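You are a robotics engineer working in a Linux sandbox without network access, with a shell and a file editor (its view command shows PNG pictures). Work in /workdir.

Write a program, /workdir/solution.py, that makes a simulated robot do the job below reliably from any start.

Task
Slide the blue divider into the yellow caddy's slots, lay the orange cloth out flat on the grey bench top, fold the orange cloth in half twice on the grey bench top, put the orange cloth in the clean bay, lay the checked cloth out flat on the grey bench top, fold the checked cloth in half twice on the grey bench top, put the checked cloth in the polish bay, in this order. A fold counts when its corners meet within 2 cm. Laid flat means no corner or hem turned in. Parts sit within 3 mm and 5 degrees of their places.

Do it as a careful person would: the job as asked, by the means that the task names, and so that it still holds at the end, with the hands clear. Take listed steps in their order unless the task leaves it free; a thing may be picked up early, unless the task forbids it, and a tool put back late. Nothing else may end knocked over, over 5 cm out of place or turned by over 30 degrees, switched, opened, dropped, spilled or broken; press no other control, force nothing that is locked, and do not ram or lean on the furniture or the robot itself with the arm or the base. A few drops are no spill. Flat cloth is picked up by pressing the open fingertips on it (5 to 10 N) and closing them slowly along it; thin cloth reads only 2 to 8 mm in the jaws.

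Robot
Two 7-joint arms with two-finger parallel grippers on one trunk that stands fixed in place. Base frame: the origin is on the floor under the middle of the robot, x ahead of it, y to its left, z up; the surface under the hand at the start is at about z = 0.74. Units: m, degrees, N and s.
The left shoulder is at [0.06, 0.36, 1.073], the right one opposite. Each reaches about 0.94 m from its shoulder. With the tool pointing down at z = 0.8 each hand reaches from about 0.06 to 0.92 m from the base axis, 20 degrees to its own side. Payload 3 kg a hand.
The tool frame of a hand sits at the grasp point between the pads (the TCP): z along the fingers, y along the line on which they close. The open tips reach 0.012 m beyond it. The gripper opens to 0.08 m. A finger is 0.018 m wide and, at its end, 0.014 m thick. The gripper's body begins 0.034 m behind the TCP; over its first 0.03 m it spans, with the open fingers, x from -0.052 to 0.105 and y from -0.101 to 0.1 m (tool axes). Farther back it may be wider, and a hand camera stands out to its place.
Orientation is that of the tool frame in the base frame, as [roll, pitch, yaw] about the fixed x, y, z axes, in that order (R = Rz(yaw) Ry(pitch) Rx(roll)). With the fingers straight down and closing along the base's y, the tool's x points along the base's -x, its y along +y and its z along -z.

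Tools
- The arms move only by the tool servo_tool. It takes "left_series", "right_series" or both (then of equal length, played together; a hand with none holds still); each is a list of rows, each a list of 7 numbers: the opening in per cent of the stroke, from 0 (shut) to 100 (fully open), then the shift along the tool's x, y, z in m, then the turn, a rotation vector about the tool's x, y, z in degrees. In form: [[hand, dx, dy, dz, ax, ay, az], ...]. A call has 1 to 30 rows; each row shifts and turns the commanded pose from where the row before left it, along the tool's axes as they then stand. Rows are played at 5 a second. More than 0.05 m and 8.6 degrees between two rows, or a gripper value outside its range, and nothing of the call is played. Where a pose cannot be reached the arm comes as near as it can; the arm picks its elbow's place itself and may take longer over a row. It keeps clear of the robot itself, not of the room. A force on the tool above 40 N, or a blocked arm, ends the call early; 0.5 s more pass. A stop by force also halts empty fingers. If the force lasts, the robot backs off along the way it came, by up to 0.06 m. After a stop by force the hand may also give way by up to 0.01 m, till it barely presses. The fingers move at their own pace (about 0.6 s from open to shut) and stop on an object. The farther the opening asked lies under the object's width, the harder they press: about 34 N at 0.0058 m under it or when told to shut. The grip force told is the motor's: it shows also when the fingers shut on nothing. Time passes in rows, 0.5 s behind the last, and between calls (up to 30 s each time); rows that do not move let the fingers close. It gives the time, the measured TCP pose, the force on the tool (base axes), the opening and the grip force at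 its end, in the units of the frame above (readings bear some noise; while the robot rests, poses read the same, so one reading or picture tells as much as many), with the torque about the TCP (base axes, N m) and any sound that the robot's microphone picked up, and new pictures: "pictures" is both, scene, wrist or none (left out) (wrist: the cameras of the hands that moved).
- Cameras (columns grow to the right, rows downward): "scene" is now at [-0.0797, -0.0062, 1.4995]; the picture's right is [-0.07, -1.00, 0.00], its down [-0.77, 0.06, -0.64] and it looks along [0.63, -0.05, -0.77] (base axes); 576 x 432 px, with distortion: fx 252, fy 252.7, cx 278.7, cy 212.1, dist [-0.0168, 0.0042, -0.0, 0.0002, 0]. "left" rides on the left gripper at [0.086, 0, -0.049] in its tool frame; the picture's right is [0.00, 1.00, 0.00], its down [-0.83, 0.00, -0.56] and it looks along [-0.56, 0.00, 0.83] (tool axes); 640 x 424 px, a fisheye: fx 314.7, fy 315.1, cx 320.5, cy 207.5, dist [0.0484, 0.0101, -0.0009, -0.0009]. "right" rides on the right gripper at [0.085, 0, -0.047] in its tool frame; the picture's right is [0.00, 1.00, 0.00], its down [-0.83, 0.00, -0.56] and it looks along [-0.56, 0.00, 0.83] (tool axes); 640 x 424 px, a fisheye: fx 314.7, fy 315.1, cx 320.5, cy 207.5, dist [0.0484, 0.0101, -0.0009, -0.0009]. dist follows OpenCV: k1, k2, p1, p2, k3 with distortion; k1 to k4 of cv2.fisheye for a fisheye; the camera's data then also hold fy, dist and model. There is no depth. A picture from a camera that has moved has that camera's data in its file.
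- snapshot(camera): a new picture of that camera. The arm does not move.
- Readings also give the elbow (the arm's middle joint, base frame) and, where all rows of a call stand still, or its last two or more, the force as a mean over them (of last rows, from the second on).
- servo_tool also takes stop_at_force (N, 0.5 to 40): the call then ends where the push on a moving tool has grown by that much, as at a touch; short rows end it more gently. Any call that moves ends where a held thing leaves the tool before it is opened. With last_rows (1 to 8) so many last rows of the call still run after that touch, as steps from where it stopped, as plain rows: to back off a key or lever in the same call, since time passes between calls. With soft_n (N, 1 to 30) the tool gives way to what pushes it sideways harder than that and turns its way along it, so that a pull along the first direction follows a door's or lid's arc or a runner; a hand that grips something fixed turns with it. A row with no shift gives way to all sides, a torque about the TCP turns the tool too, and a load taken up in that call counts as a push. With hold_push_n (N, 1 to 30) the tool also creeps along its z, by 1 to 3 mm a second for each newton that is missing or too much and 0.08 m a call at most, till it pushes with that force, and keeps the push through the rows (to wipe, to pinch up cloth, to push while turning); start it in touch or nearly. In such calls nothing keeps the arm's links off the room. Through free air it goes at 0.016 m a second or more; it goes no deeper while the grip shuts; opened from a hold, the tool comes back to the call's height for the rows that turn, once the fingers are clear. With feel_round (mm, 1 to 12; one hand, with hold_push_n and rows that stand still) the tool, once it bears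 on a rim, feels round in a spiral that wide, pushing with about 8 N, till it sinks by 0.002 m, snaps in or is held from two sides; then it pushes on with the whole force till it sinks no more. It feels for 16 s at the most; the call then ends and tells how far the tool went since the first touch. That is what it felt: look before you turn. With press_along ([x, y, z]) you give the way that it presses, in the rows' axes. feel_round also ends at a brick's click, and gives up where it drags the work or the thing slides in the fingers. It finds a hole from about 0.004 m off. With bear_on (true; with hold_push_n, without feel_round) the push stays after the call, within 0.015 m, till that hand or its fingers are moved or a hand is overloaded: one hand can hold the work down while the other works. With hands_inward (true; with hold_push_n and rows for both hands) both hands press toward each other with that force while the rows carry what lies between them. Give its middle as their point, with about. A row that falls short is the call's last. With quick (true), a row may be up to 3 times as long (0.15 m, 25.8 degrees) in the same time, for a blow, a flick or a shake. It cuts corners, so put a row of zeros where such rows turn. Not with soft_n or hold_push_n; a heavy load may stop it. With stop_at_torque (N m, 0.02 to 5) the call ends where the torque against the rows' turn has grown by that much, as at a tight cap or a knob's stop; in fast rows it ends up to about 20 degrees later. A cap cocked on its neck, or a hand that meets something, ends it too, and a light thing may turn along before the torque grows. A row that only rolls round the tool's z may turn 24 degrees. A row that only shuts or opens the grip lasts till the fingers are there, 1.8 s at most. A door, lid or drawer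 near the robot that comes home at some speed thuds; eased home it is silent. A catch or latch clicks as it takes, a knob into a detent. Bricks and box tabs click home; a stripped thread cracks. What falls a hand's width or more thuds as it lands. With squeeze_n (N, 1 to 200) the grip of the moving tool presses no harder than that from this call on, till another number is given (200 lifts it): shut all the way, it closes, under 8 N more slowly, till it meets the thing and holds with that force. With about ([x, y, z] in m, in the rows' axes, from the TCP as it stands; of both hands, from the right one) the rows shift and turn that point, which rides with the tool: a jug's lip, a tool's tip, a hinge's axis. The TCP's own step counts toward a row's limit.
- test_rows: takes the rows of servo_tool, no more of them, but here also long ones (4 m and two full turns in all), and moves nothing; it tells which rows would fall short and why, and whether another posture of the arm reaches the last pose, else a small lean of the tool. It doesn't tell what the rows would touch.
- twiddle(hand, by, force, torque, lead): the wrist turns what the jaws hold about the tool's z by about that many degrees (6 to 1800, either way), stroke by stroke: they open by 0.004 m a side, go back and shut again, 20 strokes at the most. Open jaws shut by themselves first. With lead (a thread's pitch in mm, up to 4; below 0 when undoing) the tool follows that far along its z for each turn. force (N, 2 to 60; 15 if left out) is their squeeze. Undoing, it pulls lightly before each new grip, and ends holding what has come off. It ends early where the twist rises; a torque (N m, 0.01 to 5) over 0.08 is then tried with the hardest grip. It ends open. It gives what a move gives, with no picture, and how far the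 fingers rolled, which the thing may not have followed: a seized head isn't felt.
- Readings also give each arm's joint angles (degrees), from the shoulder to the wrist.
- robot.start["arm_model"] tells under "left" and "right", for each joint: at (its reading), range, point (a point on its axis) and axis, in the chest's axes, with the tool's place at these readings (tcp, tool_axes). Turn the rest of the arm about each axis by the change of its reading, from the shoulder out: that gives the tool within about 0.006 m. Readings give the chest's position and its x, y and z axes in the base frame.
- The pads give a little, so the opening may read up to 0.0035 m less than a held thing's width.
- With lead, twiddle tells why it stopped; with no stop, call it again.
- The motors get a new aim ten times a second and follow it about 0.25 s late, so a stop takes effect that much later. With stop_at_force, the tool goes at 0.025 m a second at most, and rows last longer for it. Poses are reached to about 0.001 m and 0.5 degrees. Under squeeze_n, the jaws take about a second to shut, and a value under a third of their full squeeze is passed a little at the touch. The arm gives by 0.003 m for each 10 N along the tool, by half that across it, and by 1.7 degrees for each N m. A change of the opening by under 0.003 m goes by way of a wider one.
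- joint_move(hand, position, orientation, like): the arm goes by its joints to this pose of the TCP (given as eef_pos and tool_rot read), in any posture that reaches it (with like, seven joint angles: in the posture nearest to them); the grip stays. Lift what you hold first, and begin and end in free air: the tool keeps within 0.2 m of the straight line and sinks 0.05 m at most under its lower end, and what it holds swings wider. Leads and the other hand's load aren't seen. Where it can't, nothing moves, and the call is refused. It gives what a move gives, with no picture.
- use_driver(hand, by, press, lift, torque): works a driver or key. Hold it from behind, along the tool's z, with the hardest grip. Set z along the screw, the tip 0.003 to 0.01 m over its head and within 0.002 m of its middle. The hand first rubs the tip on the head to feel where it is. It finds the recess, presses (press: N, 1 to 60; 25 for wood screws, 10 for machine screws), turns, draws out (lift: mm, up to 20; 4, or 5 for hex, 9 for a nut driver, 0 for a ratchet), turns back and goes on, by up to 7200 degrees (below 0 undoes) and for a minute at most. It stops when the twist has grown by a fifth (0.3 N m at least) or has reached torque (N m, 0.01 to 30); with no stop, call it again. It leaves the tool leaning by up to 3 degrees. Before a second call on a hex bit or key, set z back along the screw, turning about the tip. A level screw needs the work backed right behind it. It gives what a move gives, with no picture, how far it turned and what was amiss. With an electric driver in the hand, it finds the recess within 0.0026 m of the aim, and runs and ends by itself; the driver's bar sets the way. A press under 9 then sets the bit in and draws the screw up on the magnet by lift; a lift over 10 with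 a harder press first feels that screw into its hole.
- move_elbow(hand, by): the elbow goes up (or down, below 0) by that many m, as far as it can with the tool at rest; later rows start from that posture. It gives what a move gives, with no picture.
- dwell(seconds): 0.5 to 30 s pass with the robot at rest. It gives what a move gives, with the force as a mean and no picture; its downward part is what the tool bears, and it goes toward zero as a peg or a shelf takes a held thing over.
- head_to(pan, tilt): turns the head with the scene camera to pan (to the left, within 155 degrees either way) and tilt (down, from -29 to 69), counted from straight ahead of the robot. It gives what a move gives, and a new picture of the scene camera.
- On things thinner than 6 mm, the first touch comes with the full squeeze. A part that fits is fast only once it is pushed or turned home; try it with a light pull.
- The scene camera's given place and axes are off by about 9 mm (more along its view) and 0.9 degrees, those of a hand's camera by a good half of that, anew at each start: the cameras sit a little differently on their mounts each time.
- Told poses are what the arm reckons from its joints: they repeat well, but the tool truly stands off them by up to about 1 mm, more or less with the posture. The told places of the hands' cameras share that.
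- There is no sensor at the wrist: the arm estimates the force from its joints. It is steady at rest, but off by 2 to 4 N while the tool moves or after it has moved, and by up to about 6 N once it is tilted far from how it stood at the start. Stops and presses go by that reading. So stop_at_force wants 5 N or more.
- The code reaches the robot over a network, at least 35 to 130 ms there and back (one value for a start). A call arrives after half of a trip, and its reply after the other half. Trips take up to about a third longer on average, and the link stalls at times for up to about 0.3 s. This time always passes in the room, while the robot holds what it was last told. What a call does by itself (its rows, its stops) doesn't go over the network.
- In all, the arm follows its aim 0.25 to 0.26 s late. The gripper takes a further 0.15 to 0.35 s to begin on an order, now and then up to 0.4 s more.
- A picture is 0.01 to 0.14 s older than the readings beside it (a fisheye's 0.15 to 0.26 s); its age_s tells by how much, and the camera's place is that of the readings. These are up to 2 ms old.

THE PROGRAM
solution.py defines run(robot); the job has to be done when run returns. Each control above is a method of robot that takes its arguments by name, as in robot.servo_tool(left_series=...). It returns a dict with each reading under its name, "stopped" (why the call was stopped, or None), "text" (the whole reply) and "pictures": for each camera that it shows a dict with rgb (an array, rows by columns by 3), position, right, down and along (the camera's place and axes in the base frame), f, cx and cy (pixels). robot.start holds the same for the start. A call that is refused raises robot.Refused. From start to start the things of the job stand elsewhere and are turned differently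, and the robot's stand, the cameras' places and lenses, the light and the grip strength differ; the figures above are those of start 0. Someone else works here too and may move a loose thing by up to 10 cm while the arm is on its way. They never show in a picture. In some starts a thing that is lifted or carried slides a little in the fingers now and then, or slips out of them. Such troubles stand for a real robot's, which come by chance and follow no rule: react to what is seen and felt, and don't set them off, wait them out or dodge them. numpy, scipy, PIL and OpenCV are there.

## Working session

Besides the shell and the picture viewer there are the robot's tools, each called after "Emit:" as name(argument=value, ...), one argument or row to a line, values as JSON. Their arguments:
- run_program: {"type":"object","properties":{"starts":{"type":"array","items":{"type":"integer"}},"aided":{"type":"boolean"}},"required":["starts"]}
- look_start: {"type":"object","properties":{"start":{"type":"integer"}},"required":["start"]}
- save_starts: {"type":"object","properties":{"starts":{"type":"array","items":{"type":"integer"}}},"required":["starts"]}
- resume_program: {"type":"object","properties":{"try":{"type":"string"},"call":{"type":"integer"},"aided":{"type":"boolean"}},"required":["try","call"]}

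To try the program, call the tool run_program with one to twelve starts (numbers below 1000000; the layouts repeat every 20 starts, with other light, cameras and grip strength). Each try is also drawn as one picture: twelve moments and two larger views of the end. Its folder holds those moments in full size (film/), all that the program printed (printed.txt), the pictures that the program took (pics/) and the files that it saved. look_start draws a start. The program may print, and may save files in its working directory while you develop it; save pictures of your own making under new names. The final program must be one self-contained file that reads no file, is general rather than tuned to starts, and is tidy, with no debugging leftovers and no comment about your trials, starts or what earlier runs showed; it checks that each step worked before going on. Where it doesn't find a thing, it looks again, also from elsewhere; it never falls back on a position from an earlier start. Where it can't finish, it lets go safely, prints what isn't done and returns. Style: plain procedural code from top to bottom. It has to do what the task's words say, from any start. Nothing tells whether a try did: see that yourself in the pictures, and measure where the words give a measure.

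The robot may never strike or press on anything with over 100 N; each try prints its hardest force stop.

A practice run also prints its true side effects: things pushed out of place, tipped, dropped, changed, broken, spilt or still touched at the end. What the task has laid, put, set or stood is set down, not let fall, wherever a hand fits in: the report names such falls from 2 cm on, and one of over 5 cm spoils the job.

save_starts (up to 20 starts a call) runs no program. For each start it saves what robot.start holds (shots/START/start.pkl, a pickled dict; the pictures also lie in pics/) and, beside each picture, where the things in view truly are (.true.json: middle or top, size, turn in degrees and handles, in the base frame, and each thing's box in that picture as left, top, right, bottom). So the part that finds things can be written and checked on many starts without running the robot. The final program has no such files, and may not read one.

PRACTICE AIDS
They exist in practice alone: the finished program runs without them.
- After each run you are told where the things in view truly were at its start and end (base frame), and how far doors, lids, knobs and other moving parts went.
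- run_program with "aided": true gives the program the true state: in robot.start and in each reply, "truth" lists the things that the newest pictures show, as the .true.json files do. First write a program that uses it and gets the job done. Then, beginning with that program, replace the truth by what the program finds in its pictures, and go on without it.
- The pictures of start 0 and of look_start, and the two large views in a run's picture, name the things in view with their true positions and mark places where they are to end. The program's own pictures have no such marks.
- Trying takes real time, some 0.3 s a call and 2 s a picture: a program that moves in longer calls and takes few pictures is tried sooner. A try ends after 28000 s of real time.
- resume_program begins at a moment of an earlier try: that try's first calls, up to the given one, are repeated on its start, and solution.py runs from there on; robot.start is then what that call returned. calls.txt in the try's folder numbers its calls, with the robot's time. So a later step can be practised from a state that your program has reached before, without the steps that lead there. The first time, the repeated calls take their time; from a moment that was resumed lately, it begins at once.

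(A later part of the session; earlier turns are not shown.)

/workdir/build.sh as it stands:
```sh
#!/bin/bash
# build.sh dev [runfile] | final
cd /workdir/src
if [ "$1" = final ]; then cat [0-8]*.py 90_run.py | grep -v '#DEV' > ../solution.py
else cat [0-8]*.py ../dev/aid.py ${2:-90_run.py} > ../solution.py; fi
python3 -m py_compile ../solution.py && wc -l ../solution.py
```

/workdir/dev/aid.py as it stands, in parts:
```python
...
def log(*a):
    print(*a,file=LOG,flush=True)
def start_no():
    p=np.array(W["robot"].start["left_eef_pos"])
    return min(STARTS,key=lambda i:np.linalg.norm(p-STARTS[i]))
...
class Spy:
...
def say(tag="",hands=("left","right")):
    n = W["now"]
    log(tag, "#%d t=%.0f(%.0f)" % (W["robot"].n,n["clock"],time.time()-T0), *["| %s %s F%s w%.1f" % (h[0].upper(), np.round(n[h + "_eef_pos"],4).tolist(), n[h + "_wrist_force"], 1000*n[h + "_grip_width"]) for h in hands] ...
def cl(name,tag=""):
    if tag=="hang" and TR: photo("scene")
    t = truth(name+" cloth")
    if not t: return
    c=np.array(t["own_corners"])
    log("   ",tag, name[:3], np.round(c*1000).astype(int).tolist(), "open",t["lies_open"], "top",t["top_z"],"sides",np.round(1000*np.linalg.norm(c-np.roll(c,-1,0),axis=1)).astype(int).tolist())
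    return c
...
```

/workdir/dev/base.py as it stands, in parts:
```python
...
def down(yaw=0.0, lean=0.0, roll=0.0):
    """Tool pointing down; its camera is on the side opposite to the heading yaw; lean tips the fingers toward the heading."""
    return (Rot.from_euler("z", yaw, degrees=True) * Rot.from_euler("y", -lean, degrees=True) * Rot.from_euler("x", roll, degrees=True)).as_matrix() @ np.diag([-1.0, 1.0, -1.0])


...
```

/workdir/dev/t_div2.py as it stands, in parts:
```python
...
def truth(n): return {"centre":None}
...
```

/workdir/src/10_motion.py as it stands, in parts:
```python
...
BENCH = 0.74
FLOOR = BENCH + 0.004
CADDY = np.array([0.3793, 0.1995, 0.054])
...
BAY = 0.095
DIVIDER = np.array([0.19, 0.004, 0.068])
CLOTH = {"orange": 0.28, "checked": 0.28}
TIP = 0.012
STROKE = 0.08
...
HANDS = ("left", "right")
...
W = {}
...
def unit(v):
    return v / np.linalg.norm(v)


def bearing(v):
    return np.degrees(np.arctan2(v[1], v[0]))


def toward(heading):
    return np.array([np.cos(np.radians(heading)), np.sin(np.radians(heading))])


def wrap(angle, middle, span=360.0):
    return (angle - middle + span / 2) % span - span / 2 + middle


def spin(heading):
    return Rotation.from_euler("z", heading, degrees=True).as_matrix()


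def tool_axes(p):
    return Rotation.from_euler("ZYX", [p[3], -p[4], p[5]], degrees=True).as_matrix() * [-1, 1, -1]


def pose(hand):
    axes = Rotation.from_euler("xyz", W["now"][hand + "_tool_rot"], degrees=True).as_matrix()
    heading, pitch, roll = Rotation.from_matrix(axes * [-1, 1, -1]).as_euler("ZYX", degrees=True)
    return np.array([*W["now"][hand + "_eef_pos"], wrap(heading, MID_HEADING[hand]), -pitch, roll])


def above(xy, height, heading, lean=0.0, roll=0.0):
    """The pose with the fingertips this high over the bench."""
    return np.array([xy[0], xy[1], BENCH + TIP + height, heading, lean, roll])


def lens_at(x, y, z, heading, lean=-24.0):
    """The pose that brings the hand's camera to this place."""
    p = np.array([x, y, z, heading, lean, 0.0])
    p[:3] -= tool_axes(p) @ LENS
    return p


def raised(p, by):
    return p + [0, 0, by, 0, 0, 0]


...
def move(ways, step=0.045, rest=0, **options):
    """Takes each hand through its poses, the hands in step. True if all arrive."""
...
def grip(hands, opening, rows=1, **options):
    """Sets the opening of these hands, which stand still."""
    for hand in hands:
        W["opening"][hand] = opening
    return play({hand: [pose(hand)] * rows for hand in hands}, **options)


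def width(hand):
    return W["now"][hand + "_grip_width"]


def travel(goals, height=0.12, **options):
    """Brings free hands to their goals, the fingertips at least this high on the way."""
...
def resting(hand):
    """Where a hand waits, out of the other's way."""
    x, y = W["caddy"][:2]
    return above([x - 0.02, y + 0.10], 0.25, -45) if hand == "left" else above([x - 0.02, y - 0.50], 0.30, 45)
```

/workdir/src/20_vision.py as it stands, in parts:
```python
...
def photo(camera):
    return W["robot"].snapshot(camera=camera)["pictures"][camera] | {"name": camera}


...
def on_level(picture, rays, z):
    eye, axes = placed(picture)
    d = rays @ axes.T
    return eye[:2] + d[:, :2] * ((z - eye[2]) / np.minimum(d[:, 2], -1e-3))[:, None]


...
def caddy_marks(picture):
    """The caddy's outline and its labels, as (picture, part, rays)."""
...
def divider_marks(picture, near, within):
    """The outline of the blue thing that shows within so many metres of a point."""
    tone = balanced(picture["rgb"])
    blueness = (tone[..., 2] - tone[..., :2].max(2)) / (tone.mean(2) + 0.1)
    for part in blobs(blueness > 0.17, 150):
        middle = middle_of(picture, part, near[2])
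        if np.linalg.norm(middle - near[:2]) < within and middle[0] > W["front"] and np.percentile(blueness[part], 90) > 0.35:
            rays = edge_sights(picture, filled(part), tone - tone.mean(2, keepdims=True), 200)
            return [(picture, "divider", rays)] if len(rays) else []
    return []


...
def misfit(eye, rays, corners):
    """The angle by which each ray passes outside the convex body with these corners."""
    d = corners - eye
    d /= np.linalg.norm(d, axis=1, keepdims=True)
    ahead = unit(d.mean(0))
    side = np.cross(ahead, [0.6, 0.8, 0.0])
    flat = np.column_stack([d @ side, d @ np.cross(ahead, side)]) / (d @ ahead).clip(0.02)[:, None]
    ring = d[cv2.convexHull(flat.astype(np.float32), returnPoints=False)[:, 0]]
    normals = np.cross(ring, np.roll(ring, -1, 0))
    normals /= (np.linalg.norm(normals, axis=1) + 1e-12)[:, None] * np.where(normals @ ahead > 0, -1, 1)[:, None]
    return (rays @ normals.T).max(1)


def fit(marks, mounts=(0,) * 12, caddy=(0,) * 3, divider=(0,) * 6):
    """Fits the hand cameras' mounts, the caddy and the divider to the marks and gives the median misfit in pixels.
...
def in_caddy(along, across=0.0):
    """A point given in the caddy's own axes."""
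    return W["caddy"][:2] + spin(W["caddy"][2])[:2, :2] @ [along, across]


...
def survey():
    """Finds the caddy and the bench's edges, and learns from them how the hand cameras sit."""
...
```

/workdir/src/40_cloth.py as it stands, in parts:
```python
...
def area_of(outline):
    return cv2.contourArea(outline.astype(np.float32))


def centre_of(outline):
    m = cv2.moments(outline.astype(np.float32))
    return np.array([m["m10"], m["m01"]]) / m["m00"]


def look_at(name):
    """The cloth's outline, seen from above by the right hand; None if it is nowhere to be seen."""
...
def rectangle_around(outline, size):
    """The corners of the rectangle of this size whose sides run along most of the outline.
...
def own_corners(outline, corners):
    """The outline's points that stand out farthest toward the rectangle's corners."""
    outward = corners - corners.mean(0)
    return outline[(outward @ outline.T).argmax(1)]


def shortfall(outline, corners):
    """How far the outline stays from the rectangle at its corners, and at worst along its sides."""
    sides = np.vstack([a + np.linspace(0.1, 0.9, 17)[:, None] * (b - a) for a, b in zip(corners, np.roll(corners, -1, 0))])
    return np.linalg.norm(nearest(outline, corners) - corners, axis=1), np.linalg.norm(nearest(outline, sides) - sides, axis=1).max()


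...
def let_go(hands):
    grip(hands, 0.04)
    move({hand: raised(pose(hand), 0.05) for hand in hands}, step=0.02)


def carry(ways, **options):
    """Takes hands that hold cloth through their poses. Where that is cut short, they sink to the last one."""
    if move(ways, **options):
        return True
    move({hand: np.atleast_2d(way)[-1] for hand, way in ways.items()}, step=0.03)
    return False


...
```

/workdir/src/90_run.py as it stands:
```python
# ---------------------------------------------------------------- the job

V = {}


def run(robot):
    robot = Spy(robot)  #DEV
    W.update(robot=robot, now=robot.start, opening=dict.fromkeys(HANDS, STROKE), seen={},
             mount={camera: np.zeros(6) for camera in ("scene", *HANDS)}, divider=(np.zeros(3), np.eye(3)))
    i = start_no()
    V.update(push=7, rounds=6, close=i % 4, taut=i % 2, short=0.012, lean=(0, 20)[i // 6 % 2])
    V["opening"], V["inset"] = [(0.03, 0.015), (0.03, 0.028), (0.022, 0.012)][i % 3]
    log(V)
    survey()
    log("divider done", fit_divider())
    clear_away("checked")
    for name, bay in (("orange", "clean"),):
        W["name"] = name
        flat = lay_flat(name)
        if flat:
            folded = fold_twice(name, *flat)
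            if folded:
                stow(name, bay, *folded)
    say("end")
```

```bash
cd /workdir && cat > src/30_divider.py <<'E'
# ---------------------------------------------------------------- the divider
# W["divider"] is its middle and its axes (along, across, up). It is held off its middle,
# so that the left camera sees its near end and the caddy's rim in one picture.

def divider_heading():
    return bearing(W["divider"][1][:, 0])


def find_divider():
    """Looks for the divider from above with the left hand. True if it is found standing upright."""
    x, y = W["caddy"][:2]
    upright = BENCH + 0.006 + DIVIDER[2] / 2
    W["opening"]["left"] = STROKE
    for dx, dy in ((0, 0.06), (0, 0.30), (0.12, 0.15), (0, -0.15)):
        travel({"left": lens_at(x + dx, y + dy, 1.18, 0), "right": resting("right")}, rest=2)
        picture = photo("left")
        marks = divider_marks(picture, np.array([x + dx, y + dy, upright]), 0.45)
        if marks:
            middle, (a, b), angle = cv2.minAreaRect(on_level(picture, marks[0][2], upright).astype(np.float32))
            W["divider"] = (np.array([*middle, upright]), spin(wrap(angle if a > b else angle + 90, -20, 180)))
            error = fit(marks, divider=(30, 30, 1, 1, 1, 20))
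            log("divider found", round(error, 2), np.round(W["divider"][0], 4), round(divider_heading(), 1), truth("blue divider"))  #DEV
            if error < 1.0:
                return True
    return False


def take_divider():
    """Grips the upright divider by its top edge and lifts it a little."""
    for _ in range(4):
        middle, heading = W["divider"][0], divider_heading()
        travel({"left": np.array([*(middle[:2] - OFF_MIDDLE * toward(heading)), middle[2] + 0.07, heading, 0, 0])}, rest=2)
        marks = divider_marks(photo("left"), middle, 0.15)
        if not marks:
            return False
        error = fit(marks, divider=(30, 30, 1, 1, 1, 20))
        log("divider near", round(error, 2), np.round(W["divider"][0], 4), round(divider_heading(), 1), truth("blue divider"))  #DEV
        if error > 2:
            return False
        if np.linalg.norm(W["divider"][0] - middle) < 0.012:
            break
    middle, heading = W["divider"][0], divider_heading()
    hold = np.array([*(middle[:2] - OFF_MIDDLE * toward(heading)), middle[2] + 0.013, heading, 0, 0])
    W["opening"]["left"] = 0.04
    move({"left": raised(hold, 0.04)})
    if move({"left": hold}, step=0.005, stop_at_force=10):
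        grip(["left"], 0.0, squeeze_n=200)
        W["held"] = in_hand()
        if 0.001 < width("left") < 0.008 and move({"left": raised(hold, 0.035)}, step=0.012, rest=1):
            return True
    grip(["left"], 0.04)
    return False


def in_hand():
    hand = pose("left")
    return tool_axes(hand).T @ (W["divider"][0] - hand[:3]), tool_axes(hand).T @ W["divider"][1]


def measure_held(over_caddy):
    """Looks how the divider sits in the fingers, and where the caddy is under it. False if it is gone."""
    if width("left") < 0.001:
        return False
    hand, picture = pose("left"), photo("left")
    W["divider"] = (hand[:3] + tool_axes(hand) @ W["held"][0], tool_axes(hand) @ W["held"][1])
    marks = divider_marks(picture, W["divider"][0], np.inf)
    if not marks:
        return False
    error = fit(marks, mounts=(1, 0, 0, 0, 0.2, 0.2) + (0,) * 6, divider=(20, 0.2, 20, 0.2, 20, 0.2))
    around = caddy_marks(picture) if over_caddy else []
    if around:
        fit(around, caddy=(50, 50, 20))
        error = fit(marks + around, mounts=(1, 1, 1, 0.15, 0.15, 0.15) + (0,) * 6, caddy=(5, 5, 2), divider=(5, 0.2, 5, 0.2, 3, 0.2))
    W["held"] = in_hand()
    log("held", round(error, 2), "caddy", np.round(W["caddy"], 4), "div", np.round(W["divider"][0], 4), np.round(W["held"][0], 4), np.round(holding([0, 0], 0)[3:], 1), truth("blue divider"))  #DEV
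    return True


def holding(xy, height, heading=None):
    """The hand's pose that has the divider level over this place, its lower edge this high over the caddy's rim."""
    axes = spin(W["caddy"][2] - 90 if heading is None else heading) @ W["held"][1].T
    heading, pitch, roll = Rotation.from_matrix(axes * [-1, 1, -1]).as_euler("ZYX", degrees=True)
    middle = np.array([*xy, BENCH + CADDY[2] + height + DIVIDER[2] / 2])
    return np.array([*(middle - axes @ W["held"][0]), heading, -pitch, roll])


def insert_divider():
    """Carries the divider over the caddy and lowers it into the slots."""
    seat = FLOOR - BENCH - CADDY[2]
    if not measure_held(False):
        return False
    move({"left": holding(W["divider"][0][:2], 0.04, divider_heading())}, step=0.02, rest=1)
    if not measure_held(False):
        return False
    move({"left": holding(in_caddy(0), 0.04)}, step=0.03, rest=1)
    for nudge in ((0, 0), (0, 0), (1, 0), (-1, 0), (0, 1.5), (0, -1.5), (2, 0), (-2, 0)):
        for height in (0.015, 0.005, 0.005):
            if not measure_held(True):
                return False
            goal = in_caddy(nudge[0] / 1000, nudge[1] / 1000)
            move({"left": holding(goal, height)}, step=0.012, rest=1)
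        say("aimed %s" % np.round(holding(goal, 0.005)[:4] - pose("left")[:4], 4), ["left"])  #DEV
        if move({"left": holding(goal, -0.012)}, step=0.002, stop_at_force=6) and measure_held(False):
            entered = W["divider"][0][2] < BENCH + CADDY[2] + DIVIDER[2] / 2 - 0.008 and W["divider"][1][2, 2] > np.cos(np.radians(2.5))
            if entered:
                move({"left": holding(goal, seat - 0.004)}, step=0.004, stop_at_force=10)
                say("pushed", ["left"])  #DEV
                if pose("left")[2] < holding(goal, seat + 0.005)[2]:
                    grip(["left"], 0.04)
                    move({"left": raised(pose("left"), 0.06)})
                    return True
        say("blocked", ["left"])  #DEV
        move({"left": np.array([*pose("left")[:2], holding(goal, 0.025)[2], *pose("left")[3:]])}, step=0.015, rest=1)
    return False


def divider_seated():
    """Looks whether the divider stands in its slots, all the way down."""
    x, y = W["caddy"][:2]
    W["opening"]["left"] = STROKE
    travel({"left": lens_at(x - 0.13, y + 0.02, 1.05, 0, -12), "right": resting("right")}, rest=2)
    picture = photo("left")
    fit(caddy_marks(picture), caddy=(50, 50, 20))
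    seat = np.array([*W["caddy"][:2], FLOOR + DIVIDER[2] / 2])
    marks = divider_marks(picture, seat, 0.06)
    if not marks:
        return False
    W["divider"] = (seat, spin(W["caddy"][2] - 90))
    error = fit(marks, divider=(2, 1, 10, 1, 10, 1))
    tilt = np.degrees(np.arccos(min(1.0, W["divider"][1][2, 2])))
    log("seated", round(error, 2), np.round(W["divider"][0] - seat, 4), round(tilt, 1), truth("blue divider"))  #DEV
    return error < 1.5 and np.linalg.norm(W["divider"][0] - seat) < 0.004 and tilt < 3


def fit_divider():
    for _ in range(4):
        if find_divider() and take_divider() and insert_divider() and divider_seated():
            return True
        if W["opening"]["left"] == 0 and width("left") > 0.001:
            return False
    return False


E
python3 - <<'E'
s=open('/workdir/src/10_motion.py').read()
s=s.replace('DIVIDER = np.array([0.19, 0.004, 0.068])','DIVIDER = np.array([0.189, 0.004, 0.067])\nOFF_MIDDLE = 0.022').replace('{"orange": 0.28, "checked": 0.28}','{"orange": 0.274, "checked": 0.274}')
open('/workdir/src/10_motion.py','w').write(s)
s=open('/workdir/src/20_vision.py').read()
s=s.replace('tone - tone.mean(2, keepdims=True), 200)','tone - tone.mean(2, keepdims=True), 400)')
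s=s.replace('''        if np.linalg.norm(middle - near[:2]) < within and middle[0] > W["front"] and np.percentile(blueness[part], 90) > 0.35:''','''        placed_well = within == np.inf or (np.linalg.norm(middle - near[:2]) < within and middle[0] > W["front"])
        if placed_well and np.percentile(blueness[part], 90) > 0.35:''')
s=s.replace('''    ahead = unit(d.mean(0))
    side = np.cross(ahead, [0.6, 0.8, 0.0])''','''    ahead = unit(d.mean(0))
    side = np.cross(ahead, [0.6, 0.8, 0.0])''')
open('/workdir/src/20_vision.py','w').write(s)
E
cat > dev/x7.py <<'E'
V = {}
import random
def tr(name):
    return np.array(truth(name+" cloth")["own_corners"])
def xpinch(spots, opening, push=8):
    """spots: hand -> (xy, heading, lean)"""
    for h in spots: W["opening"][h]=opening
    ways={h:[above(xy,0.10,hd,ln),above(xy,0.03,hd,ln)] for h,(xy,hd,ln) in spots.items()}
    if not travel({h:ways.get(h,resting(h)) for h in HANDS},height=0.10): return False
    move({h:above(xy,0.008,hd,ln) for h,(xy,hd,ln) in spots.items()},step=0.008)
    grip(spots,opening,rows=5,hold_push_n=push)
    say("touch",spots)
    grip(spots,0.0,rows=2,hold_push_n=push,squeeze_n=30)
    say("pinch",spots)
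    if all(width(h)>0.0006 for h in spots): return True
    let_go(spots); return False
def release(hands,kind,lead,opening):
    fw=np.array([*lead,0,0,0,0])
    if kind==0: grip(hands,opening)
    elif kind==1:
        grip(hands,0.0,rows=4,hold_push_n=5); say("pressed",hands); grip(hands,opening)
    elif kind==2:
        move({h:raised(pose(h),0.004)+0.0*fw for h in hands})
        for h in hands: W["opening"][h]=opening
        move({h:pose(h)+0.03*fw for h in hands},step=0.004)
    move({h:raised(pose(h),0.05) for h in hands},step=0.015)
def lay(poses,length,lead,end_x,brush,low=0.005):
    """poses(x,height)-> dict. length: how far the cloth hangs under the fingertips"""
    start=np.clip(end_x-lead*(length+0.04+brush),0.28,0.74)
    def ways(*steps): return {h:[poses(*s)[h] for s in steps] for h in poses(0,0)}
    extra=abs(end_x-start)-length
    carry(ways((start+lead*0.03,length+0.03),(start,length+0.015)),rest=2)
    say("hung",list(poses(0,0))); cl(W["name"],"hang")
    carry(ways((start+lead*(0.04+extra*0.7),length-0.04),(end_x-lead*0.04,0.035),(end_x,low)),step=0.03)
    say("laid",list(poses(0,0)))
def xspread(name,a,b,inward,v,first=False):
    """a left corner, b right corner"""
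    side=CLOTH[name]; along=unit(a-b); al=v["alpha"]
    i_h,i_s=v["ins"]
    pa,pb=a-i_s*along+i_h*inward,b+i_s*along+i_h*inward
    lead=-np.sign(inward[0]); sg=np.sign(np.cross([*along,0],[*inward,0])[2])
    # alpha>0: fingers close along the diagonal
    ha,hb=bearing(-along)+sg*al,bearing(along)-sg*al
    ln=v["lean"]
    spots={"left":(pa,wrap(ha,-55),ln),"right":(pb,wrap(hb,55),ln)}
    if not xpinch(spots,v["op"]): return False
    photo("right")
    my=W["caddy"][1]-0.335
    gap=[np.linalg.norm(pa-pb)]
    def poses(x,h): return {"left":above([x,my+gap[0]/2],h,-90+sg*al,ln),"right":above([x,my-gap[0]/2],h,90-sg*al,ln)}
    carry({h:above(spots[h][0],0.12,spots[h][1],ln) for h in HANDS})
    mx=W["front"]+0.075+side/2 if lead>0 else W["front"]+0.045+side/2
    if first or v["taut"]:
        carry(poses(mx,side+0.03))
        move(poses(mx,side+0.03) if gap.insert(0,0.40 if first else side) else poses(mx,side+0.03),step=0.004,stop_at_force=5)
        gap[0]=pose("left")[1]-pose("right")[1]-0.002
        say("taut %.3f"%gap[0])
    lay(poses,side-i_h,lead,mx+lead*(side/2-i_h),v["brush"])
    release(HANDS,v["rel"],[lead,0],max(v["op"],0.04))
    W["seen"][name]=np.array([mx,my]); W["lead"]=lead
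    return True
def square(name,size=None):
    outline=look_at(name); side=CLOTH[name]
    corners=rectangle_around(outline,np.full(2,side) if size is None else np.array(size))
    ac,asd=shortfall(outline,corners); t=tr(name)
    d=np.linalg.norm(t[None,:,:2]-corners[:,None],axis=2)
    log("state share %.2f"%(area_of(outline)/side**2),"corners",np.round(ac*1000),"sides %.0f"%(asd*1000),"true",np.round(d.min(1)*1000),"rect",np.round(cv2.minAreaRect(outline.astype(np.float32))[1],3),"open",truth(name+" cloth")["lies_open"])
    return outline,corners
def run(robot):
    robot=Spy(robot)
    W.update(robot=robot, now=robot.start, opening=dict.fromkeys(HANDS, STROKE), seen={},
             mount={camera: np.zeros(6) for camera in ("scene", *HANDS)}, divider=(np.zeros(3), np.eye(3)))
    i=start_no(); rnd=random.Random(i)
    survey()
    log("divider done",fit_divider())
    if width("left")<0.01: move({"left":raised(pose("left"),0.05)}); move({"left":above(in_caddy(0,0.2),0.2,-90)}); grip(["left"],0.08)
    name,other=("orange","checked") if i%2==0 else ("checked","orange"); W["name"]=name; side=CLOTH[name]
    look_at(other); c=np.array(truth(other+" cloth")["centre"][:2])
    if xpinch({"right":(c,0,0)},0.06):
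        g=np.array([min(W["front"]+0.46,0.79),W["wall"]+0.125]) if other=="checked" else np.array([W["front"]+0.10,W["wall"]+0.125])
        carry({"right":[above(c,0.2,0),above(g,0.2,0),above(g,0.035,0)]}); let_go(["right"])
    outline=look_at(name); t=tr(name)[:,:2]
    a,b=t[2],t[3]; inward=toward(bearing(a-b)+90); inward*=np.sign(inward@(centre_of(outline)-(a+b)/2))
    VAR=[dict(alpha=0,op=0.05,ins=(0.022,0.016)),dict(alpha=0,op=0.04,ins=(0.032,0.016)),dict(alpha=-45,op=0.04,ins=(0.026,0.026)),
         dict(alpha=45,op=0.04,ins=(0.024,0.024)),dict(alpha=45,op=0.05,ins=(0.014,0.014)),dict(alpha=0,op=0.05,ins=(0.005,0.016))]
    for k in range(2):
        if xspread(name,a,b,inward,dict(VAR[0],op=0.04,ins=(0.012,0.014),lean=25,taut=1,brush=0.08,rel=0),True): break
    for k in range(5):
        outline,corners=square(name)
        if area_of(outline)<0.5*side**2: break
        v=dict(VAR[(i//2+k)%6],lean=15,taut=0,brush=rnd.choice([0,0.1]),rel=(i+k)%3)
        tips=own_corners(outline,corners); t=tr(name)[:,:2]
        j=(3,2) if W.get("lead",1)>0 else (0,1)
        inward=unit(corners.mean(0)-corners[list(j)].mean(0))
        log("VARIANT",v,"held",j)
        xspread(name,tips[j[0]],tips[j[1]],inward,v)
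    outline,corners=square(name)
    if area_of(outline)<0.8*side**2: return say("end")
    op=(0.04,0.05,0.06)[i//2%3]; my=W["caddy"][1]-0.335
    # first fold, by the middles of the side hems
    l,r=(corners[0]+corners[3])/2,(corners[1]+corners[2])/2; along=unit(l-r); l,r=l-0.02*along,r+0.02*along
    log("FOLD1",op)
    if not xpinch({"left":(l,bearing(-along),15),"right":(r,bearing(along),15)},op): return say("end")
    gap=np.linalg.norm(l-r)
    def poses(x,h): return {"left":above([x,my+gap/2],h,-90,15),"right":above([x,my-gap/2],h,90,15)}
    carry({h:raised(pose(h),side/2+0.02) for h in HANDS},step=0.02)
    lay(poses,side/2-op/2+0.012,-1,W["front"]+0.14,0.08)
    release(HANDS,0,[-1,0],0.03)
    outline,corners=square(name,(side/2,side)); t=tr(name); log("PAIRS1",np.round(np.sort([np.linalg.norm(p-q) for k,p in enumerate(t) for q in t[:k]])*1000))
    c=corners.mean(0); along=unit(corners[0]-corners[1])
    if not xpinch({"right":(c,bearing(along)-90,0)},op): return say("end")
    carry({"right":raised(pose("right"),side/2+0.02)},step=0.02)
    lay(lambda x,h:{"right":above([x,my],h,90)},side/2-op/2+0.012,-1,W["front"]+0.14,0.08,0.008)
    release(["right"],0,[-1,0],0.03)
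    outline,corners=square(name,(side/2,side/2)); t=tr(name); log("PAIRS2",np.round(np.sort([np.linalg.norm(p-q) for k,p in enumerate(t) for q in t[:k]])*1000))
    inward=unit(corners[0]-corners[3]); c=(corners[2]+corners[3])/2+(0.015,0.035)[i//6]*inward; hd=bearing(inward)-90
    if not xpinch({"left":(c,hd,0)},0.06): return say("end")
    bay=W["bay"]["clean" if name=="orange" else "polish"]; L=side/2-0.015
    carry({"left":[above(c,L+0.08,hd),above(in_caddy(bay,-0.075),L+0.08,-180 if i%4<0 else 0)]},step=0.03,rest=2); cl(name,"hang")
    # cloth trails on the inner finger's side: heading 0 has it to the left, so the hand goes to the right
    carry({"left":[above(in_caddy(bay,0.06),L+0.08,0),above(in_caddy(bay,0.06),L+0.015,0),above(in_caddy(bay,0.02),L-0.03,0),above(in_caddy(bay,-0.045),0.04,0),above(in_caddy(bay,-0.05),0.028,0)]},step=0.015)
    say("in bay",["left"]); grip(["left"],0.03); move({"left":raised(pose("left"),0.1)},step=0.02); W["opening"]["left"]=STROKE
    travel({"left":lens_at(*in_caddy(bay),1.08,0)},rest=2); photo("left"); cl(name,"stowed")
    t=tr(name); log("PAIRS3",np.round(np.sort([np.linalg.norm(p-q) for k,p in enumerate(t) for q in t[:k]])*1000))
    say("end")
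E
./build.sh dev ../dev/x7.py
```

```text
1104 ../solution.py
```

Emit:
run_program(
  starts=[0,1,2,3,4,5,6,7,8,9,10,11],
  aided=true,
)

```text
start 0: the program ran to its end; ended at 332 s after 191 calls; force stops 2, the hardest at 40 N; side effects: none; picture: runs/007_start0/film.png
truly, at the start (base frame, m): blue divider middle [0.489, 0.421, 0.78], turned -70.0 degrees; orange cloth middle [0.412, -0.271, 0.758], its own corners [[0.389, -0.289, 0.741], [0.35, -0.206, 0.741], [0.438, -0.183, 0.741], [0.485, -0.351, 0.741]], 30% lying open; grey bench top top [0.645, 0.295, 0.74], turned 90.0 degrees; clean bay top [0.57, 0.25, 0.744], turned -180.0 degrees; checked cloth middle [0.638, -0.255, 0.757], its own corners [[0.694, -0.303, 0.744], [0.683, -0.192, 0.743], [0.63, -0.143, 0.744], [0.603, -0.316, 0.745]], 27% lying open; polish bay top [0.38, 0.25, 0.744], turned -180.0 degrees; yellow wiper caddy middle [0.475, 0.25, 0.767], turned -180.0 degrees; divider rest middle [0.489, 0.421, 0.751], turned -70.0 degrees
truly, at the end (base frame, m): blue divider middle [0.424, 0.472, 0.756], turned -70.0 degrees; orange cloth middle [0.462, -0.095, 0.757], its own corners [[0.5, -0.214, 0.748], [0.431, -0.082, 0.741], [0.491, -0.007, 0.741], [0.49, -0.01, 0.743]], 28% lying open; grey bench top top [0.645, 0.295, 0.74], turned 90.0 degrees; clean bay top [0.57, 0.264, 0.744], turned -179.0 degrees; checked cloth middle [0.692, -0.426, 0.759], its own corners [[0.713, -0.471, 0.741], [0.679, -0.46, 0.741], [0.671, -0.411, 0.741], [0.651, -0.48, 0.742]], 18% lying open; polish bay top [0.38, 0.259, 0.744], turned -179.0 degrees; yellow wiper caddy middle [0.475, 0.261, 0.767], turned -179.0 degrees; divider rest middle [0.489, 0.421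, 0.751], turned -70.0 degrees

start 1: the program ran to its end; ended at 91 s after 55 calls; force stops 0; side effects: none; picture: runs/007_start1/film.png
truly, at the start (base frame, m): blue divider middle [0.526, 0.439, 0.78], turned -90.0 degrees; orange cloth middle [0.512, -0.271, 0.758], its own corners [[0.489, -0.289, 0.741], [0.45, -0.206, 0.741], [0.538, -0.183, 0.741], [0.585, -0.351, 0.741]], 30% lying open; grey bench top top [0.745, 0.295, 0.74], turned 90.0 degrees; clean bay top [0.67, 0.25, 0.744], turned -180.0 degrees; checked cloth middle [0.738, -0.255, 0.757], its own corners [[0.794, -0.303, 0.744], [0.783, -0.192, 0.743], [0.73, -0.143, 0.744], [0.703, -0.316, 0.745]], 27% lying open; polish bay top [0.48, 0.25, 0.744], turned -180.0 degrees; yellow wiper caddy middle [0.575, 0.25, 0.767], turned -180.0 degrees; divider rest middle [0.526, 0.439, 0.751], turned -90.0 degrees
truly, at the end (base frame, m): blue divider middle [0.574, 0.251, 0.778], turned 180.0 degrees; orange cloth middle [0.447, -0.419, 0.76], its own corners [[0.435, -0.422, 0.741], [0.436, -0.335, 0.743], [0.427, -0.395, 0.741], [0.525, -0.421, 0.743]], 23% lying open; grey bench top top [0.745, 0.295, 0.74], turned 90.0 degrees; clean bay top [0.67, 0.25, 0.744], turned -180.0 degrees; checked cloth middle [0.738, -0.255, 0.757], its own corners [[0.794, -0.303, 0.744], [0.783, -0.192, 0.743], [0.73, -0.143, 0.744], [0.703, -0.316, 0.745]], 27% lying open; polish bay top [0.48, 0.25, 0.744], turned -180.0 degrees; yellow wiper caddy middle [0.575, 0.25, 0.767], turned -180.0 degrees; divider rest middle [0.526, 0.439, 0.751], turned -90.0 degrees

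start 2: the program ran to its end; ended at 265 s after 129 calls; force stops 1, the hardest at 40 N; side effects: none; picture: runs/007_start2/film.png
truly, at the start (base frame, m): blue divider middle [0.589, 0.407, 0.78], turned -92.0 degrees; orange cloth middle [0.512, -0.271, 0.758], its own corners [[0.489, -0.289, 0.741], [0.45, -0.206, 0.741], [0.538, -0.183, 0.741], [0.585, -0.351, 0.741]], 30% lying open; grey bench top top [0.745, 0.295, 0.74], turned 90.0 degrees; clean bay top [0.67, 0.25, 0.744], turned -180.0 degrees; checked cloth middle [0.738, -0.255, 0.757], its own corners [[0.794, -0.303, 0.744], [0.783, -0.192, 0.743], [0.73, -0.143, 0.744], [0.703, -0.316, 0.745]], 27% lying open; polish bay top [0.48, 0.25, 0.744], turned -180.0 degrees; yellow wiper caddy middle [0.575, 0.25, 0.767], turned -180.0 degrees; divider rest middle [0.589, 0.407, 0.751], turned -92.0 degrees
truly, at the end (base frame, m): blue divider middle [0.573, 0.257, 0.778], turned -179.0 degrees; orange cloth middle [0.591, -0.089, 0.744], its own corners [[0.466, -0.174, 0.752], [0.476, 0.031, 0.743], [0.7, 0.051, 0.749], [0.702, -0.21, 0.741]], 82% lying open; grey bench top top [0.745, 0.295, 0.74], turned 90.0 degrees; clean bay top [0.668, 0.259, 0.744], turned -179.0 degrees; checked cloth middle [0.781, -0.42, 0.76], its own corners [[0.827, -0.473, 0.741], [0.756, -0.448, 0.741], [0.763, -0.383, 0.743], [0.739, -0.451, 0.741]], 18% lying open; polish bay top [0.478, 0.255, 0.744], turned -179.0 degrees; divider rest middle [0.589, 0.407, 0.751], turned -92.0 degrees; yellow wiper caddy middle [0.573, 0.257, 0.767], turned -179.0 degrees

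start 3: the program ran to its end; ended at 89 s after 57 calls; force stops 0; side effects: none; picture: runs/007_start3/film.png
truly, at the start (base frame, m): blue divider middle [0.602, 0.448, 0.78], turned -110.0 degrees; orange cloth middle [0.512, -0.271, 0.758], its own corners [[0.488, -0.289, 0.741], [0.45, -0.206, 0.741], [0.538, -0.183, 0.741], [0.585, -0.351, 0.741]], 30% lying open; grey bench top top [0.745, 0.295, 0.74], turned 90.0 degrees; clean bay top [0.67, 0.25, 0.744], turned 180.0 degrees; checked cloth middle [0.738, -0.256, 0.757], its own corners [[0.794, -0.304, 0.744], [0.783, -0.193, 0.743], [0.73, -0.143, 0.744], [0.703, -0.317, 0.745]], 27% lying open; polish bay top [0.48, 0.25, 0.744], turned 180.0 degrees; yellow wiper caddy middle [0.575, 0.25, 0.767], turned 180.0 degrees; divider rest middle [0.602, 0.448, 0.751], turned -110.0 degrees
truly, at the end (base frame, m): blue divider middle [0.575, 0.251, 0.778], turned 180.0 degrees; orange cloth middle [0.446, -0.425, 0.76], its own corners [[0.446, -0.41, 0.741], [0.34, -0.428, 0.738], [0.444, -0.358, 0.741], [0.49, -0.419, 0.741]], 23% lying open; grey bench top top [0.745, 0.295, 0.74], turned 90.0 degrees; clean bay top [0.67, 0.25, 0.744], turned 180.0 degrees; checked cloth middle [0.738, -0.256, 0.757], its own corners [[0.794, -0.304, 0.744], [0.783, -0.193, 0.743], [0.73, -0.143, 0.744], [0.703, -0.317, 0.745]], 27% lying open; polish bay top [0.48, 0.25, 0.744], turned 180.0 degrees; yellow wiper caddy middle [0.575, 0.25, 0.767], turned 180.0 degrees; divider rest middle [0.602, 0.448, 0.751], turned -110.0 degrees

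start 4: the program ran to its end; ended at 327 s after 170 calls; force stops 3, the hardest at 40 N; side effects: none; picture: runs/007_start4/film.png
truly, at the start (base frame, m): blue divider middle [0.44, 0.369, 0.78], turned -91.0 degrees; orange cloth middle [0.462, -0.321, 0.758], its own corners [[0.439, -0.339, 0.741], [0.4, -0.256, 0.741], [0.488, -0.233, 0.741], [0.535, -0.401, 0.741]], 30% lying open; grey bench top top [0.695, 0.245, 0.74], turned 90.0 degrees; clean bay top [0.62, 0.2, 0.744], turned -180.0 degrees; checked cloth middle [0.688, -0.305, 0.757], its own corners [[0.744, -0.353, 0.744], [0.733, -0.242, 0.743], [0.68, -0.193, 0.744], [0.653, -0.366, 0.745]], 27% lying open; polish bay top [0.43, 0.2, 0.744], turned -180.0 degrees; yellow wiper caddy middle [0.525, 0.2, 0.767], turned -180.0 degrees; divider rest middle [0.44, 0.369, 0.751], turned -91.0 degrees
truly, at the end (base frame, m): blue divider middle [0.524, 0.208, 0.778], turned -179.0 degrees; orange cloth middle [0.484, -0.134, 0.746], its own corners [[0.561, -0.075, 0.749], [0.558, -0.082, 0.745], [0.514, -0.076, 0.741], [0.55, -0.077, 0.751]], 25% lying open; grey bench top top [0.695, 0.245, 0.74], turned 90.0 degrees; clean bay top [0.618, 0.209, 0.744], turned -179.0 degrees; checked cloth middle [0.742, -0.461, 0.759], its own corners [[0.765, -0.522, 0.745], [0.729, -0.474, 0.741], [0.701, -0.412, 0.741], [0.711, -0.511, 0.744]], 18% lying open; polish bay top [0.428, 0.206, 0.744], turned -179.0 degrees; yellow wiper caddy middle [0.523, 0.208, 0.767], turned -179.0 degrees; divider rest middle [0.44, 0.369, 0.751], turned -91.0 degrees

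start 5: the program ran to its end; ended at 90 s after 55 calls; force stops 0; side effects: none; picture: runs/007_start5/film.png
truly, at the start (base frame, m): blue divider middle [0.511, 0.443, 0.78], turned -91.0 degrees; orange cloth middle [0.462, -0.271, 0.758], its own corners [[0.439, -0.289, 0.741], [0.4, -0.206, 0.741], [0.488, -0.183, 0.741], [0.535, -0.351, 0.741]], 30% lying open; grey bench top top [0.695, 0.295, 0.74], turned 90.0 degrees; clean bay top [0.62, 0.25, 0.744], turned -180.0 degrees; checked cloth middle [0.688, -0.255, 0.757], its own corners [[0.744, -0.303, 0.744], [0.733, -0.192, 0.743], [0.68, -0.143, 0.744], [0.653, -0.316, 0.745]], 27% lying open; polish bay top [0.43, 0.25, 0.744], turned -180.0 degrees; yellow wiper caddy middle [0.525, 0.25, 0.767], turned -180.0 degrees; divider rest middle [0.511, 0.443, 0.751], turned -91.0 degrees
truly, at the end (base frame, m): blue divider middle [0.526, 0.25, 0.778], turned 180.0 degrees; orange cloth middle [0.396, -0.428, 0.759], its own corners [[0.352, -0.415, 0.741], [0.283, -0.419, 0.75], [0.388, -0.385, 0.741], [0.439, -0.412, 0.741]], 22% lying open; grey bench top top [0.695, 0.295, 0.74], turned 90.0 degrees; clean bay top [0.62, 0.25, 0.744], turned -180.0 degrees; checked cloth middle [0.688, -0.255, 0.757], its own corners [[0.744, -0.303, 0.744], [0.733, -0.192, 0.743], [0.68, -0.143, 0.744], [0.653, -0.316, 0.745]], 27% lying open; polish bay top [0.43, 0.25, 0.744], turned -180.0 degrees; yellow wiper caddy middle [0.525, 0.25, 0.767], turned -180.0 degrees; divider rest middle [0.511, 0.443, 0.751], turned -91.0 degrees

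start 6: the program ran to its end; ended at 345 s after 168 calls; force stops 2, the hardest at 40 N; side effects: none; picture: runs/007_start6/film.png
truly, at the start (base frame, m): blue divider middle [0.488, 0.399, 0.78], turned -96.0 degrees; orange cloth middle [0.462, -0.271, 0.758], its own corners [[0.439, -0.289, 0.741], [0.4, -0.206, 0.741], [0.488, -0.183, 0.741], [0.535, -0.351, 0.741]], 30% lying open; grey bench top top [0.695, 0.295, 0.74], turned 90.0 degrees; clean bay top [0.62, 0.25, 0.744], turned -180.0 degrees; checked cloth middle [0.688, -0.255, 0.757], its own corners [[0.744, -0.303, 0.744], [0.733, -0.192, 0.743], [0.68, -0.143, 0.744], [0.653, -0.316, 0.745]], 27% lying open; polish bay top [0.43, 0.25, 0.744], turned -180.0 degrees; yellow wiper caddy middle [0.525, 0.25, 0.767], turned -180.0 degrees; divider rest middle [0.488, 0.399, 0.751], turned -96.0 degrees
truly, at the end (base frame, m): blue divider middle [0.524, 0.255, 0.778], turned -179.0 degrees; orange cloth middle [0.62, 0.234, 0.76], its own corners [[0.672, 0.319, 0.745], [0.636, 0.282, 0.748], [0.553, 0.277, 0.745], [0.569, 0.273, 0.747]], 23% lying open; grey bench top top [0.695, 0.295, 0.74], turned 90.0 degrees; clean bay top [0.619, 0.257, 0.744], turned -179.0 degrees; checked cloth middle [0.751, -0.414, 0.759], its own corners [[0.765, -0.48, 0.741], [0.751, -0.419, 0.741], [0.75, -0.406, 0.742], [0.692, -0.46, 0.741]], 19% lying open; polish bay top [0.429, 0.253, 0.744], turned -179.0 degrees; yellow wiper caddy middle [0.524, 0.255, 0.767], turned -179.0 degrees; divider rest middle [0.488, 0.399, 0.751], turned -96.0 degrees

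start 7: the program ran to its end; ended at 91 s after 55 calls; force stops 0; side effects: none; picture: runs/007_start7/film.png
truly, at the start (base frame, m): blue divider middle [0.537, 0.366, 0.78], turned -104.0 degrees; orange cloth middle [0.462, -0.321, 0.758], its own corners [[0.439, -0.339, 0.741], [0.4, -0.256, 0.741], [0.488, -0.233, 0.741], [0.535, -0.401, 0.741]], 30% lying open; grey bench top top [0.695, 0.245, 0.74], turned 90.0 degrees; clean bay top [0.62, 0.2, 0.744], turned -180.0 degrees; checked cloth middle [0.688, -0.305, 0.757], its own corners [[0.744, -0.353, 0.744], [0.733, -0.242, 0.743], [0.68, -0.193, 0.744], [0.653, -0.366, 0.745]], 27% lying open; polish bay top [0.43, 0.2, 0.744], turned -180.0 degrees; yellow wiper caddy middle [0.525, 0.2, 0.767], turned -180.0 degrees; divider rest middle [0.537, 0.366, 0.751], turned -104.0 degrees
truly, at the end (base frame, m): blue divider middle [0.526, 0.201, 0.778], turned 180.0 degrees; orange cloth middle [0.391, -0.467, 0.76], its own corners [[0.352, -0.464, 0.741], [0.311, -0.448, 0.741], [0.384, -0.418, 0.741], [0.421, -0.44, 0.741]], 21% lying open; grey bench top top [0.695, 0.245, 0.74], turned 90.0 degrees; clean bay top [0.62, 0.2, 0.744], turned -180.0 degrees; checked cloth middle [0.688, -0.305, 0.757], its own corners [[0.744, -0.353, 0.744], [0.733, -0.242, 0.743], [0.68, -0.193, 0.744], [0.653, -0.366, 0.745]], 27% lying open; polish bay top [0.43, 0.2, 0.744], turned -180.0 degrees; yellow wiper caddy middle [0.525, 0.2, 0.767], turned -180.0 degrees; divider rest middle [0.537, 0.366, 0.751], turned -104.0 degrees

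start 8: the program ran to its end; ended at 250 s after 142 calls; force stops 4, the hardest at 40 N; side effects: none; picture: runs/007_start8/film.png
truly, at the start (base frame, m): blue divider middle [0.445, 0.351, 0.78], turned -103.0 degrees; orange cloth middle [0.462, -0.321, 0.758], its own corners [[0.439, -0.339, 0.741], [0.4, -0.256, 0.741], [0.488, -0.233, 0.741], [0.535, -0.401, 0.741]], 30% lying open; grey bench top top [0.695, 0.245, 0.74], turned 90.0 degrees; clean bay top [0.62, 0.2, 0.744], turned -180.0 degrees; checked cloth middle [0.688, -0.305, 0.757], its own corners [[0.744, -0.353, 0.744], [0.733, -0.242, 0.743], [0.68, -0.193, 0.744], [0.653, -0.366, 0.745]], 27% lying open; polish bay top [0.43, 0.2, 0.744], turned -180.0 degrees; yellow wiper caddy middle [0.525, 0.2, 0.767], turned -180.0 degrees; divider rest middle [0.445, 0.351, 0.751], turned -103.0 degrees
truly, at the end (base frame, m): blue divider middle [0.524, 0.207, 0.778], turned -178.0 degrees; orange cloth middle [0.537, -0.13, 0.744], its own corners [[0.409, -0.258, 0.744], [0.444, -0.018, 0.741], [0.59, 0.009, 0.741], [0.588, -0.265, 0.744]], 76% lying open; grey bench top top [0.695, 0.245, 0.74], turned 90.0 degrees; clean bay top [0.619, 0.209, 0.744], turned -178.0 degrees; checked cloth middle [0.743, -0.468, 0.76], its own corners [[0.733, -0.533, 0.744], [0.741, -0.478, 0.741], [0.68, -0.416, 0.741], [0.699, -0.5, 0.741]], 18% lying open; polish bay top [0.429, 0.204, 0.744], turned -178.0 degrees; divider rest middle [0.445, 0.351, 0.751], turned -103.0 degrees; yellow wiper caddy middle [0.524, 0.207, 0.767], turned -178.0 degrees

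start 9: the program ran to its end; ended at 87 s after 55 calls; force stops 0; side effects: none; picture: runs/007_start9/film.png
truly, at the start (base frame, m): blue divider middle [0.46, 0.365, 0.78], turned -90.0 degrees; orange cloth middle [0.462, -0.321, 0.758], its own corners [[0.439, -0.339, 0.741], [0.4, -0.256, 0.741], [0.488, -0.233, 0.741], [0.535, -0.401, 0.741]], 30% lying open; grey bench top top [0.695, 0.245, 0.74], turned 90.0 degrees; clean bay top [0.62, 0.2, 0.744], turned -180.0 degrees; checked cloth middle [0.688, -0.305, 0.757], its own corners [[0.744, -0.353, 0.744], [0.733, -0.242, 0.743], [0.68, -0.193, 0.744], [0.653, -0.366, 0.745]], 27% lying open; polish bay top [0.43, 0.2, 0.744], turned -180.0 degrees; yellow wiper caddy middle [0.525, 0.2, 0.767], turned -180.0 degrees; divider rest middle [0.46, 0.365, 0.751], turned -90.0 degrees
truly, at the end (base frame, m): blue divider middle [0.525, 0.201, 0.778], turned -180.0 degrees; orange cloth middle [0.39, -0.472, 0.759], its own corners [[0.34, -0.442, 0.741], [0.357, -0.407, 0.754], [0.381, -0.456, 0.741], [0.429, -0.464, 0.741]], 22% lying open; grey bench top top [0.695, 0.245, 0.74], turned 90.0 degrees; clean bay top [0.62, 0.2, 0.744], turned -180.0 degrees; checked cloth middle [0.688, -0.305, 0.757], its own corners [[0.744, -0.353, 0.744], [0.733, -0.242, 0.743], [0.68, -0.193, 0.744], [0.653, -0.366, 0.745]], 27% lying open; polish bay top [0.43, 0.2, 0.744], turned -180.0 degrees; yellow wiper caddy middle [0.525, 0.2, 0.767], turned -180.0 degrees; divider rest middle [0.46, 0.365, 0.751], turned -90.0 degrees

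start 10: the program ran to its end; ended at 192 s after 139 calls; force stops 1, the hardest at 40 N; side effects: none; picture: runs/007_start10/film.png
truly, at the start (base frame, m): blue divider middle [0.489, 0.349, 0.78], turned -58.0 degrees; orange cloth middle [0.412, -0.371, 0.758], its own corners [[0.389, -0.389, 0.741], [0.35, -0.306, 0.741], [0.438, -0.283, 0.741], [0.485, -0.451, 0.741]], 30% lying open; grey bench top top [0.645, 0.195, 0.74], turned 90.0 degrees; clean bay top [0.57, 0.15, 0.744], turned -180.0 degrees; checked cloth middle [0.638, -0.355, 0.757], its own corners [[0.694, -0.403, 0.744], [0.683, -0.292, 0.743], [0.63, -0.243, 0.744], [0.603, -0.416, 0.745]], 27% lying open; polish bay top [0.38, 0.15, 0.744], turned -180.0 degrees; yellow wiper caddy middle [0.475, 0.15, 0.767], turned -180.0 degrees; divider rest middle [0.489, 0.349, 0.751], turned -58.0 degrees
truly, at the end (base frame, m): blue divider middle [0.475, 0.155, 0.778], turned -179.0 degrees; orange cloth middle [0.41, -0.189, 0.742], its own corners [[0.276, -0.326, 0.741], [0.284, -0.055, 0.744], [0.532, -0.053, 0.758], [0.528, -0.309, 0.741]], 97% lying open; grey bench top top [0.645, 0.195, 0.74], turned 90.0 degrees; clean bay top [0.57, 0.157, 0.744], turned -179.0 degrees; checked cloth middle [0.697, -0.515, 0.76], its own corners [[0.725, -0.561, 0.745], [0.707, -0.463, 0.741], [0.673, -0.533, 0.741], [0.649, -0.54, 0.741]], 21% lying open; polish bay top [0.38, 0.154, 0.744], turned -179.0 degrees; yellow wiper caddy middle [0.475, 0.156, 0.767], turned -179.0 degrees

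start 11: the program ran to its end; ended at 169 s after 116 calls; force stops 0; side effects: none; picture: runs/007_start11/film.png
truly, at the start (base frame, m): blue divider middle [0.551, 0.437, 0.78], turned -94.0 degrees; orange cloth middle [0.512, -0.271, 0.758], its own corners [[0.488, -0.289, 0.741], [0.45, -0.206, 0.741], [0.538, -0.183, 0.741], [0.585, -0.351, 0.741]], 30% lying open; grey bench top top [0.745, 0.295, 0.74], turned 90.0 degrees; clean bay top [0.67, 0.25, 0.744], turned 180.0 degrees; checked cloth middle [0.738, -0.256, 0.757], its own corners [[0.794, -0.304, 0.744], [0.783, -0.193, 0.743], [0.73, -0.143, 0.744], [0.703, -0.317, 0.745]], 27% lying open; polish bay top [0.48, 0.25, 0.744], turned 180.0 degrees; yellow wiper caddy middle [0.575, 0.25, 0.767], turned 180.0 degrees; divider rest middle [0.551, 0.437, 0.751], turned -94.0 degrees
truly, at the end (base frame, m): blue divider middle [0.58, 0.554, 0.774], turned -178.0 degrees; orange cloth middle [0.439, -0.422, 0.76], its own corners [[0.434, -0.414, 0.741], [0.335, -0.395, 0.744], [0.433, -0.374, 0.741], [0.475, -0.393, 0.742]], 22% lying open; grey bench top top [0.745, 0.295, 0.74], turned 90.0 degrees; clean bay top [0.67, 0.25, 0.744], turned 180.0 degrees; checked cloth middle [0.738, -0.256, 0.757], its own corners [[0.794, -0.304, 0.744], [0.783, -0.193, 0.743], [0.73, -0.143, 0.744], [0.703, -0.317, 0.745]], 27% lying open; polish bay top [0.48, 0.25, 0.744], turned 180.0 degrees; yellow wiper caddy middle [0.575, 0.25, 0.767], turned 180.0 degrees; divider rest middle [0.551, 0.437, 0.751], turned -94.0 degrees
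```

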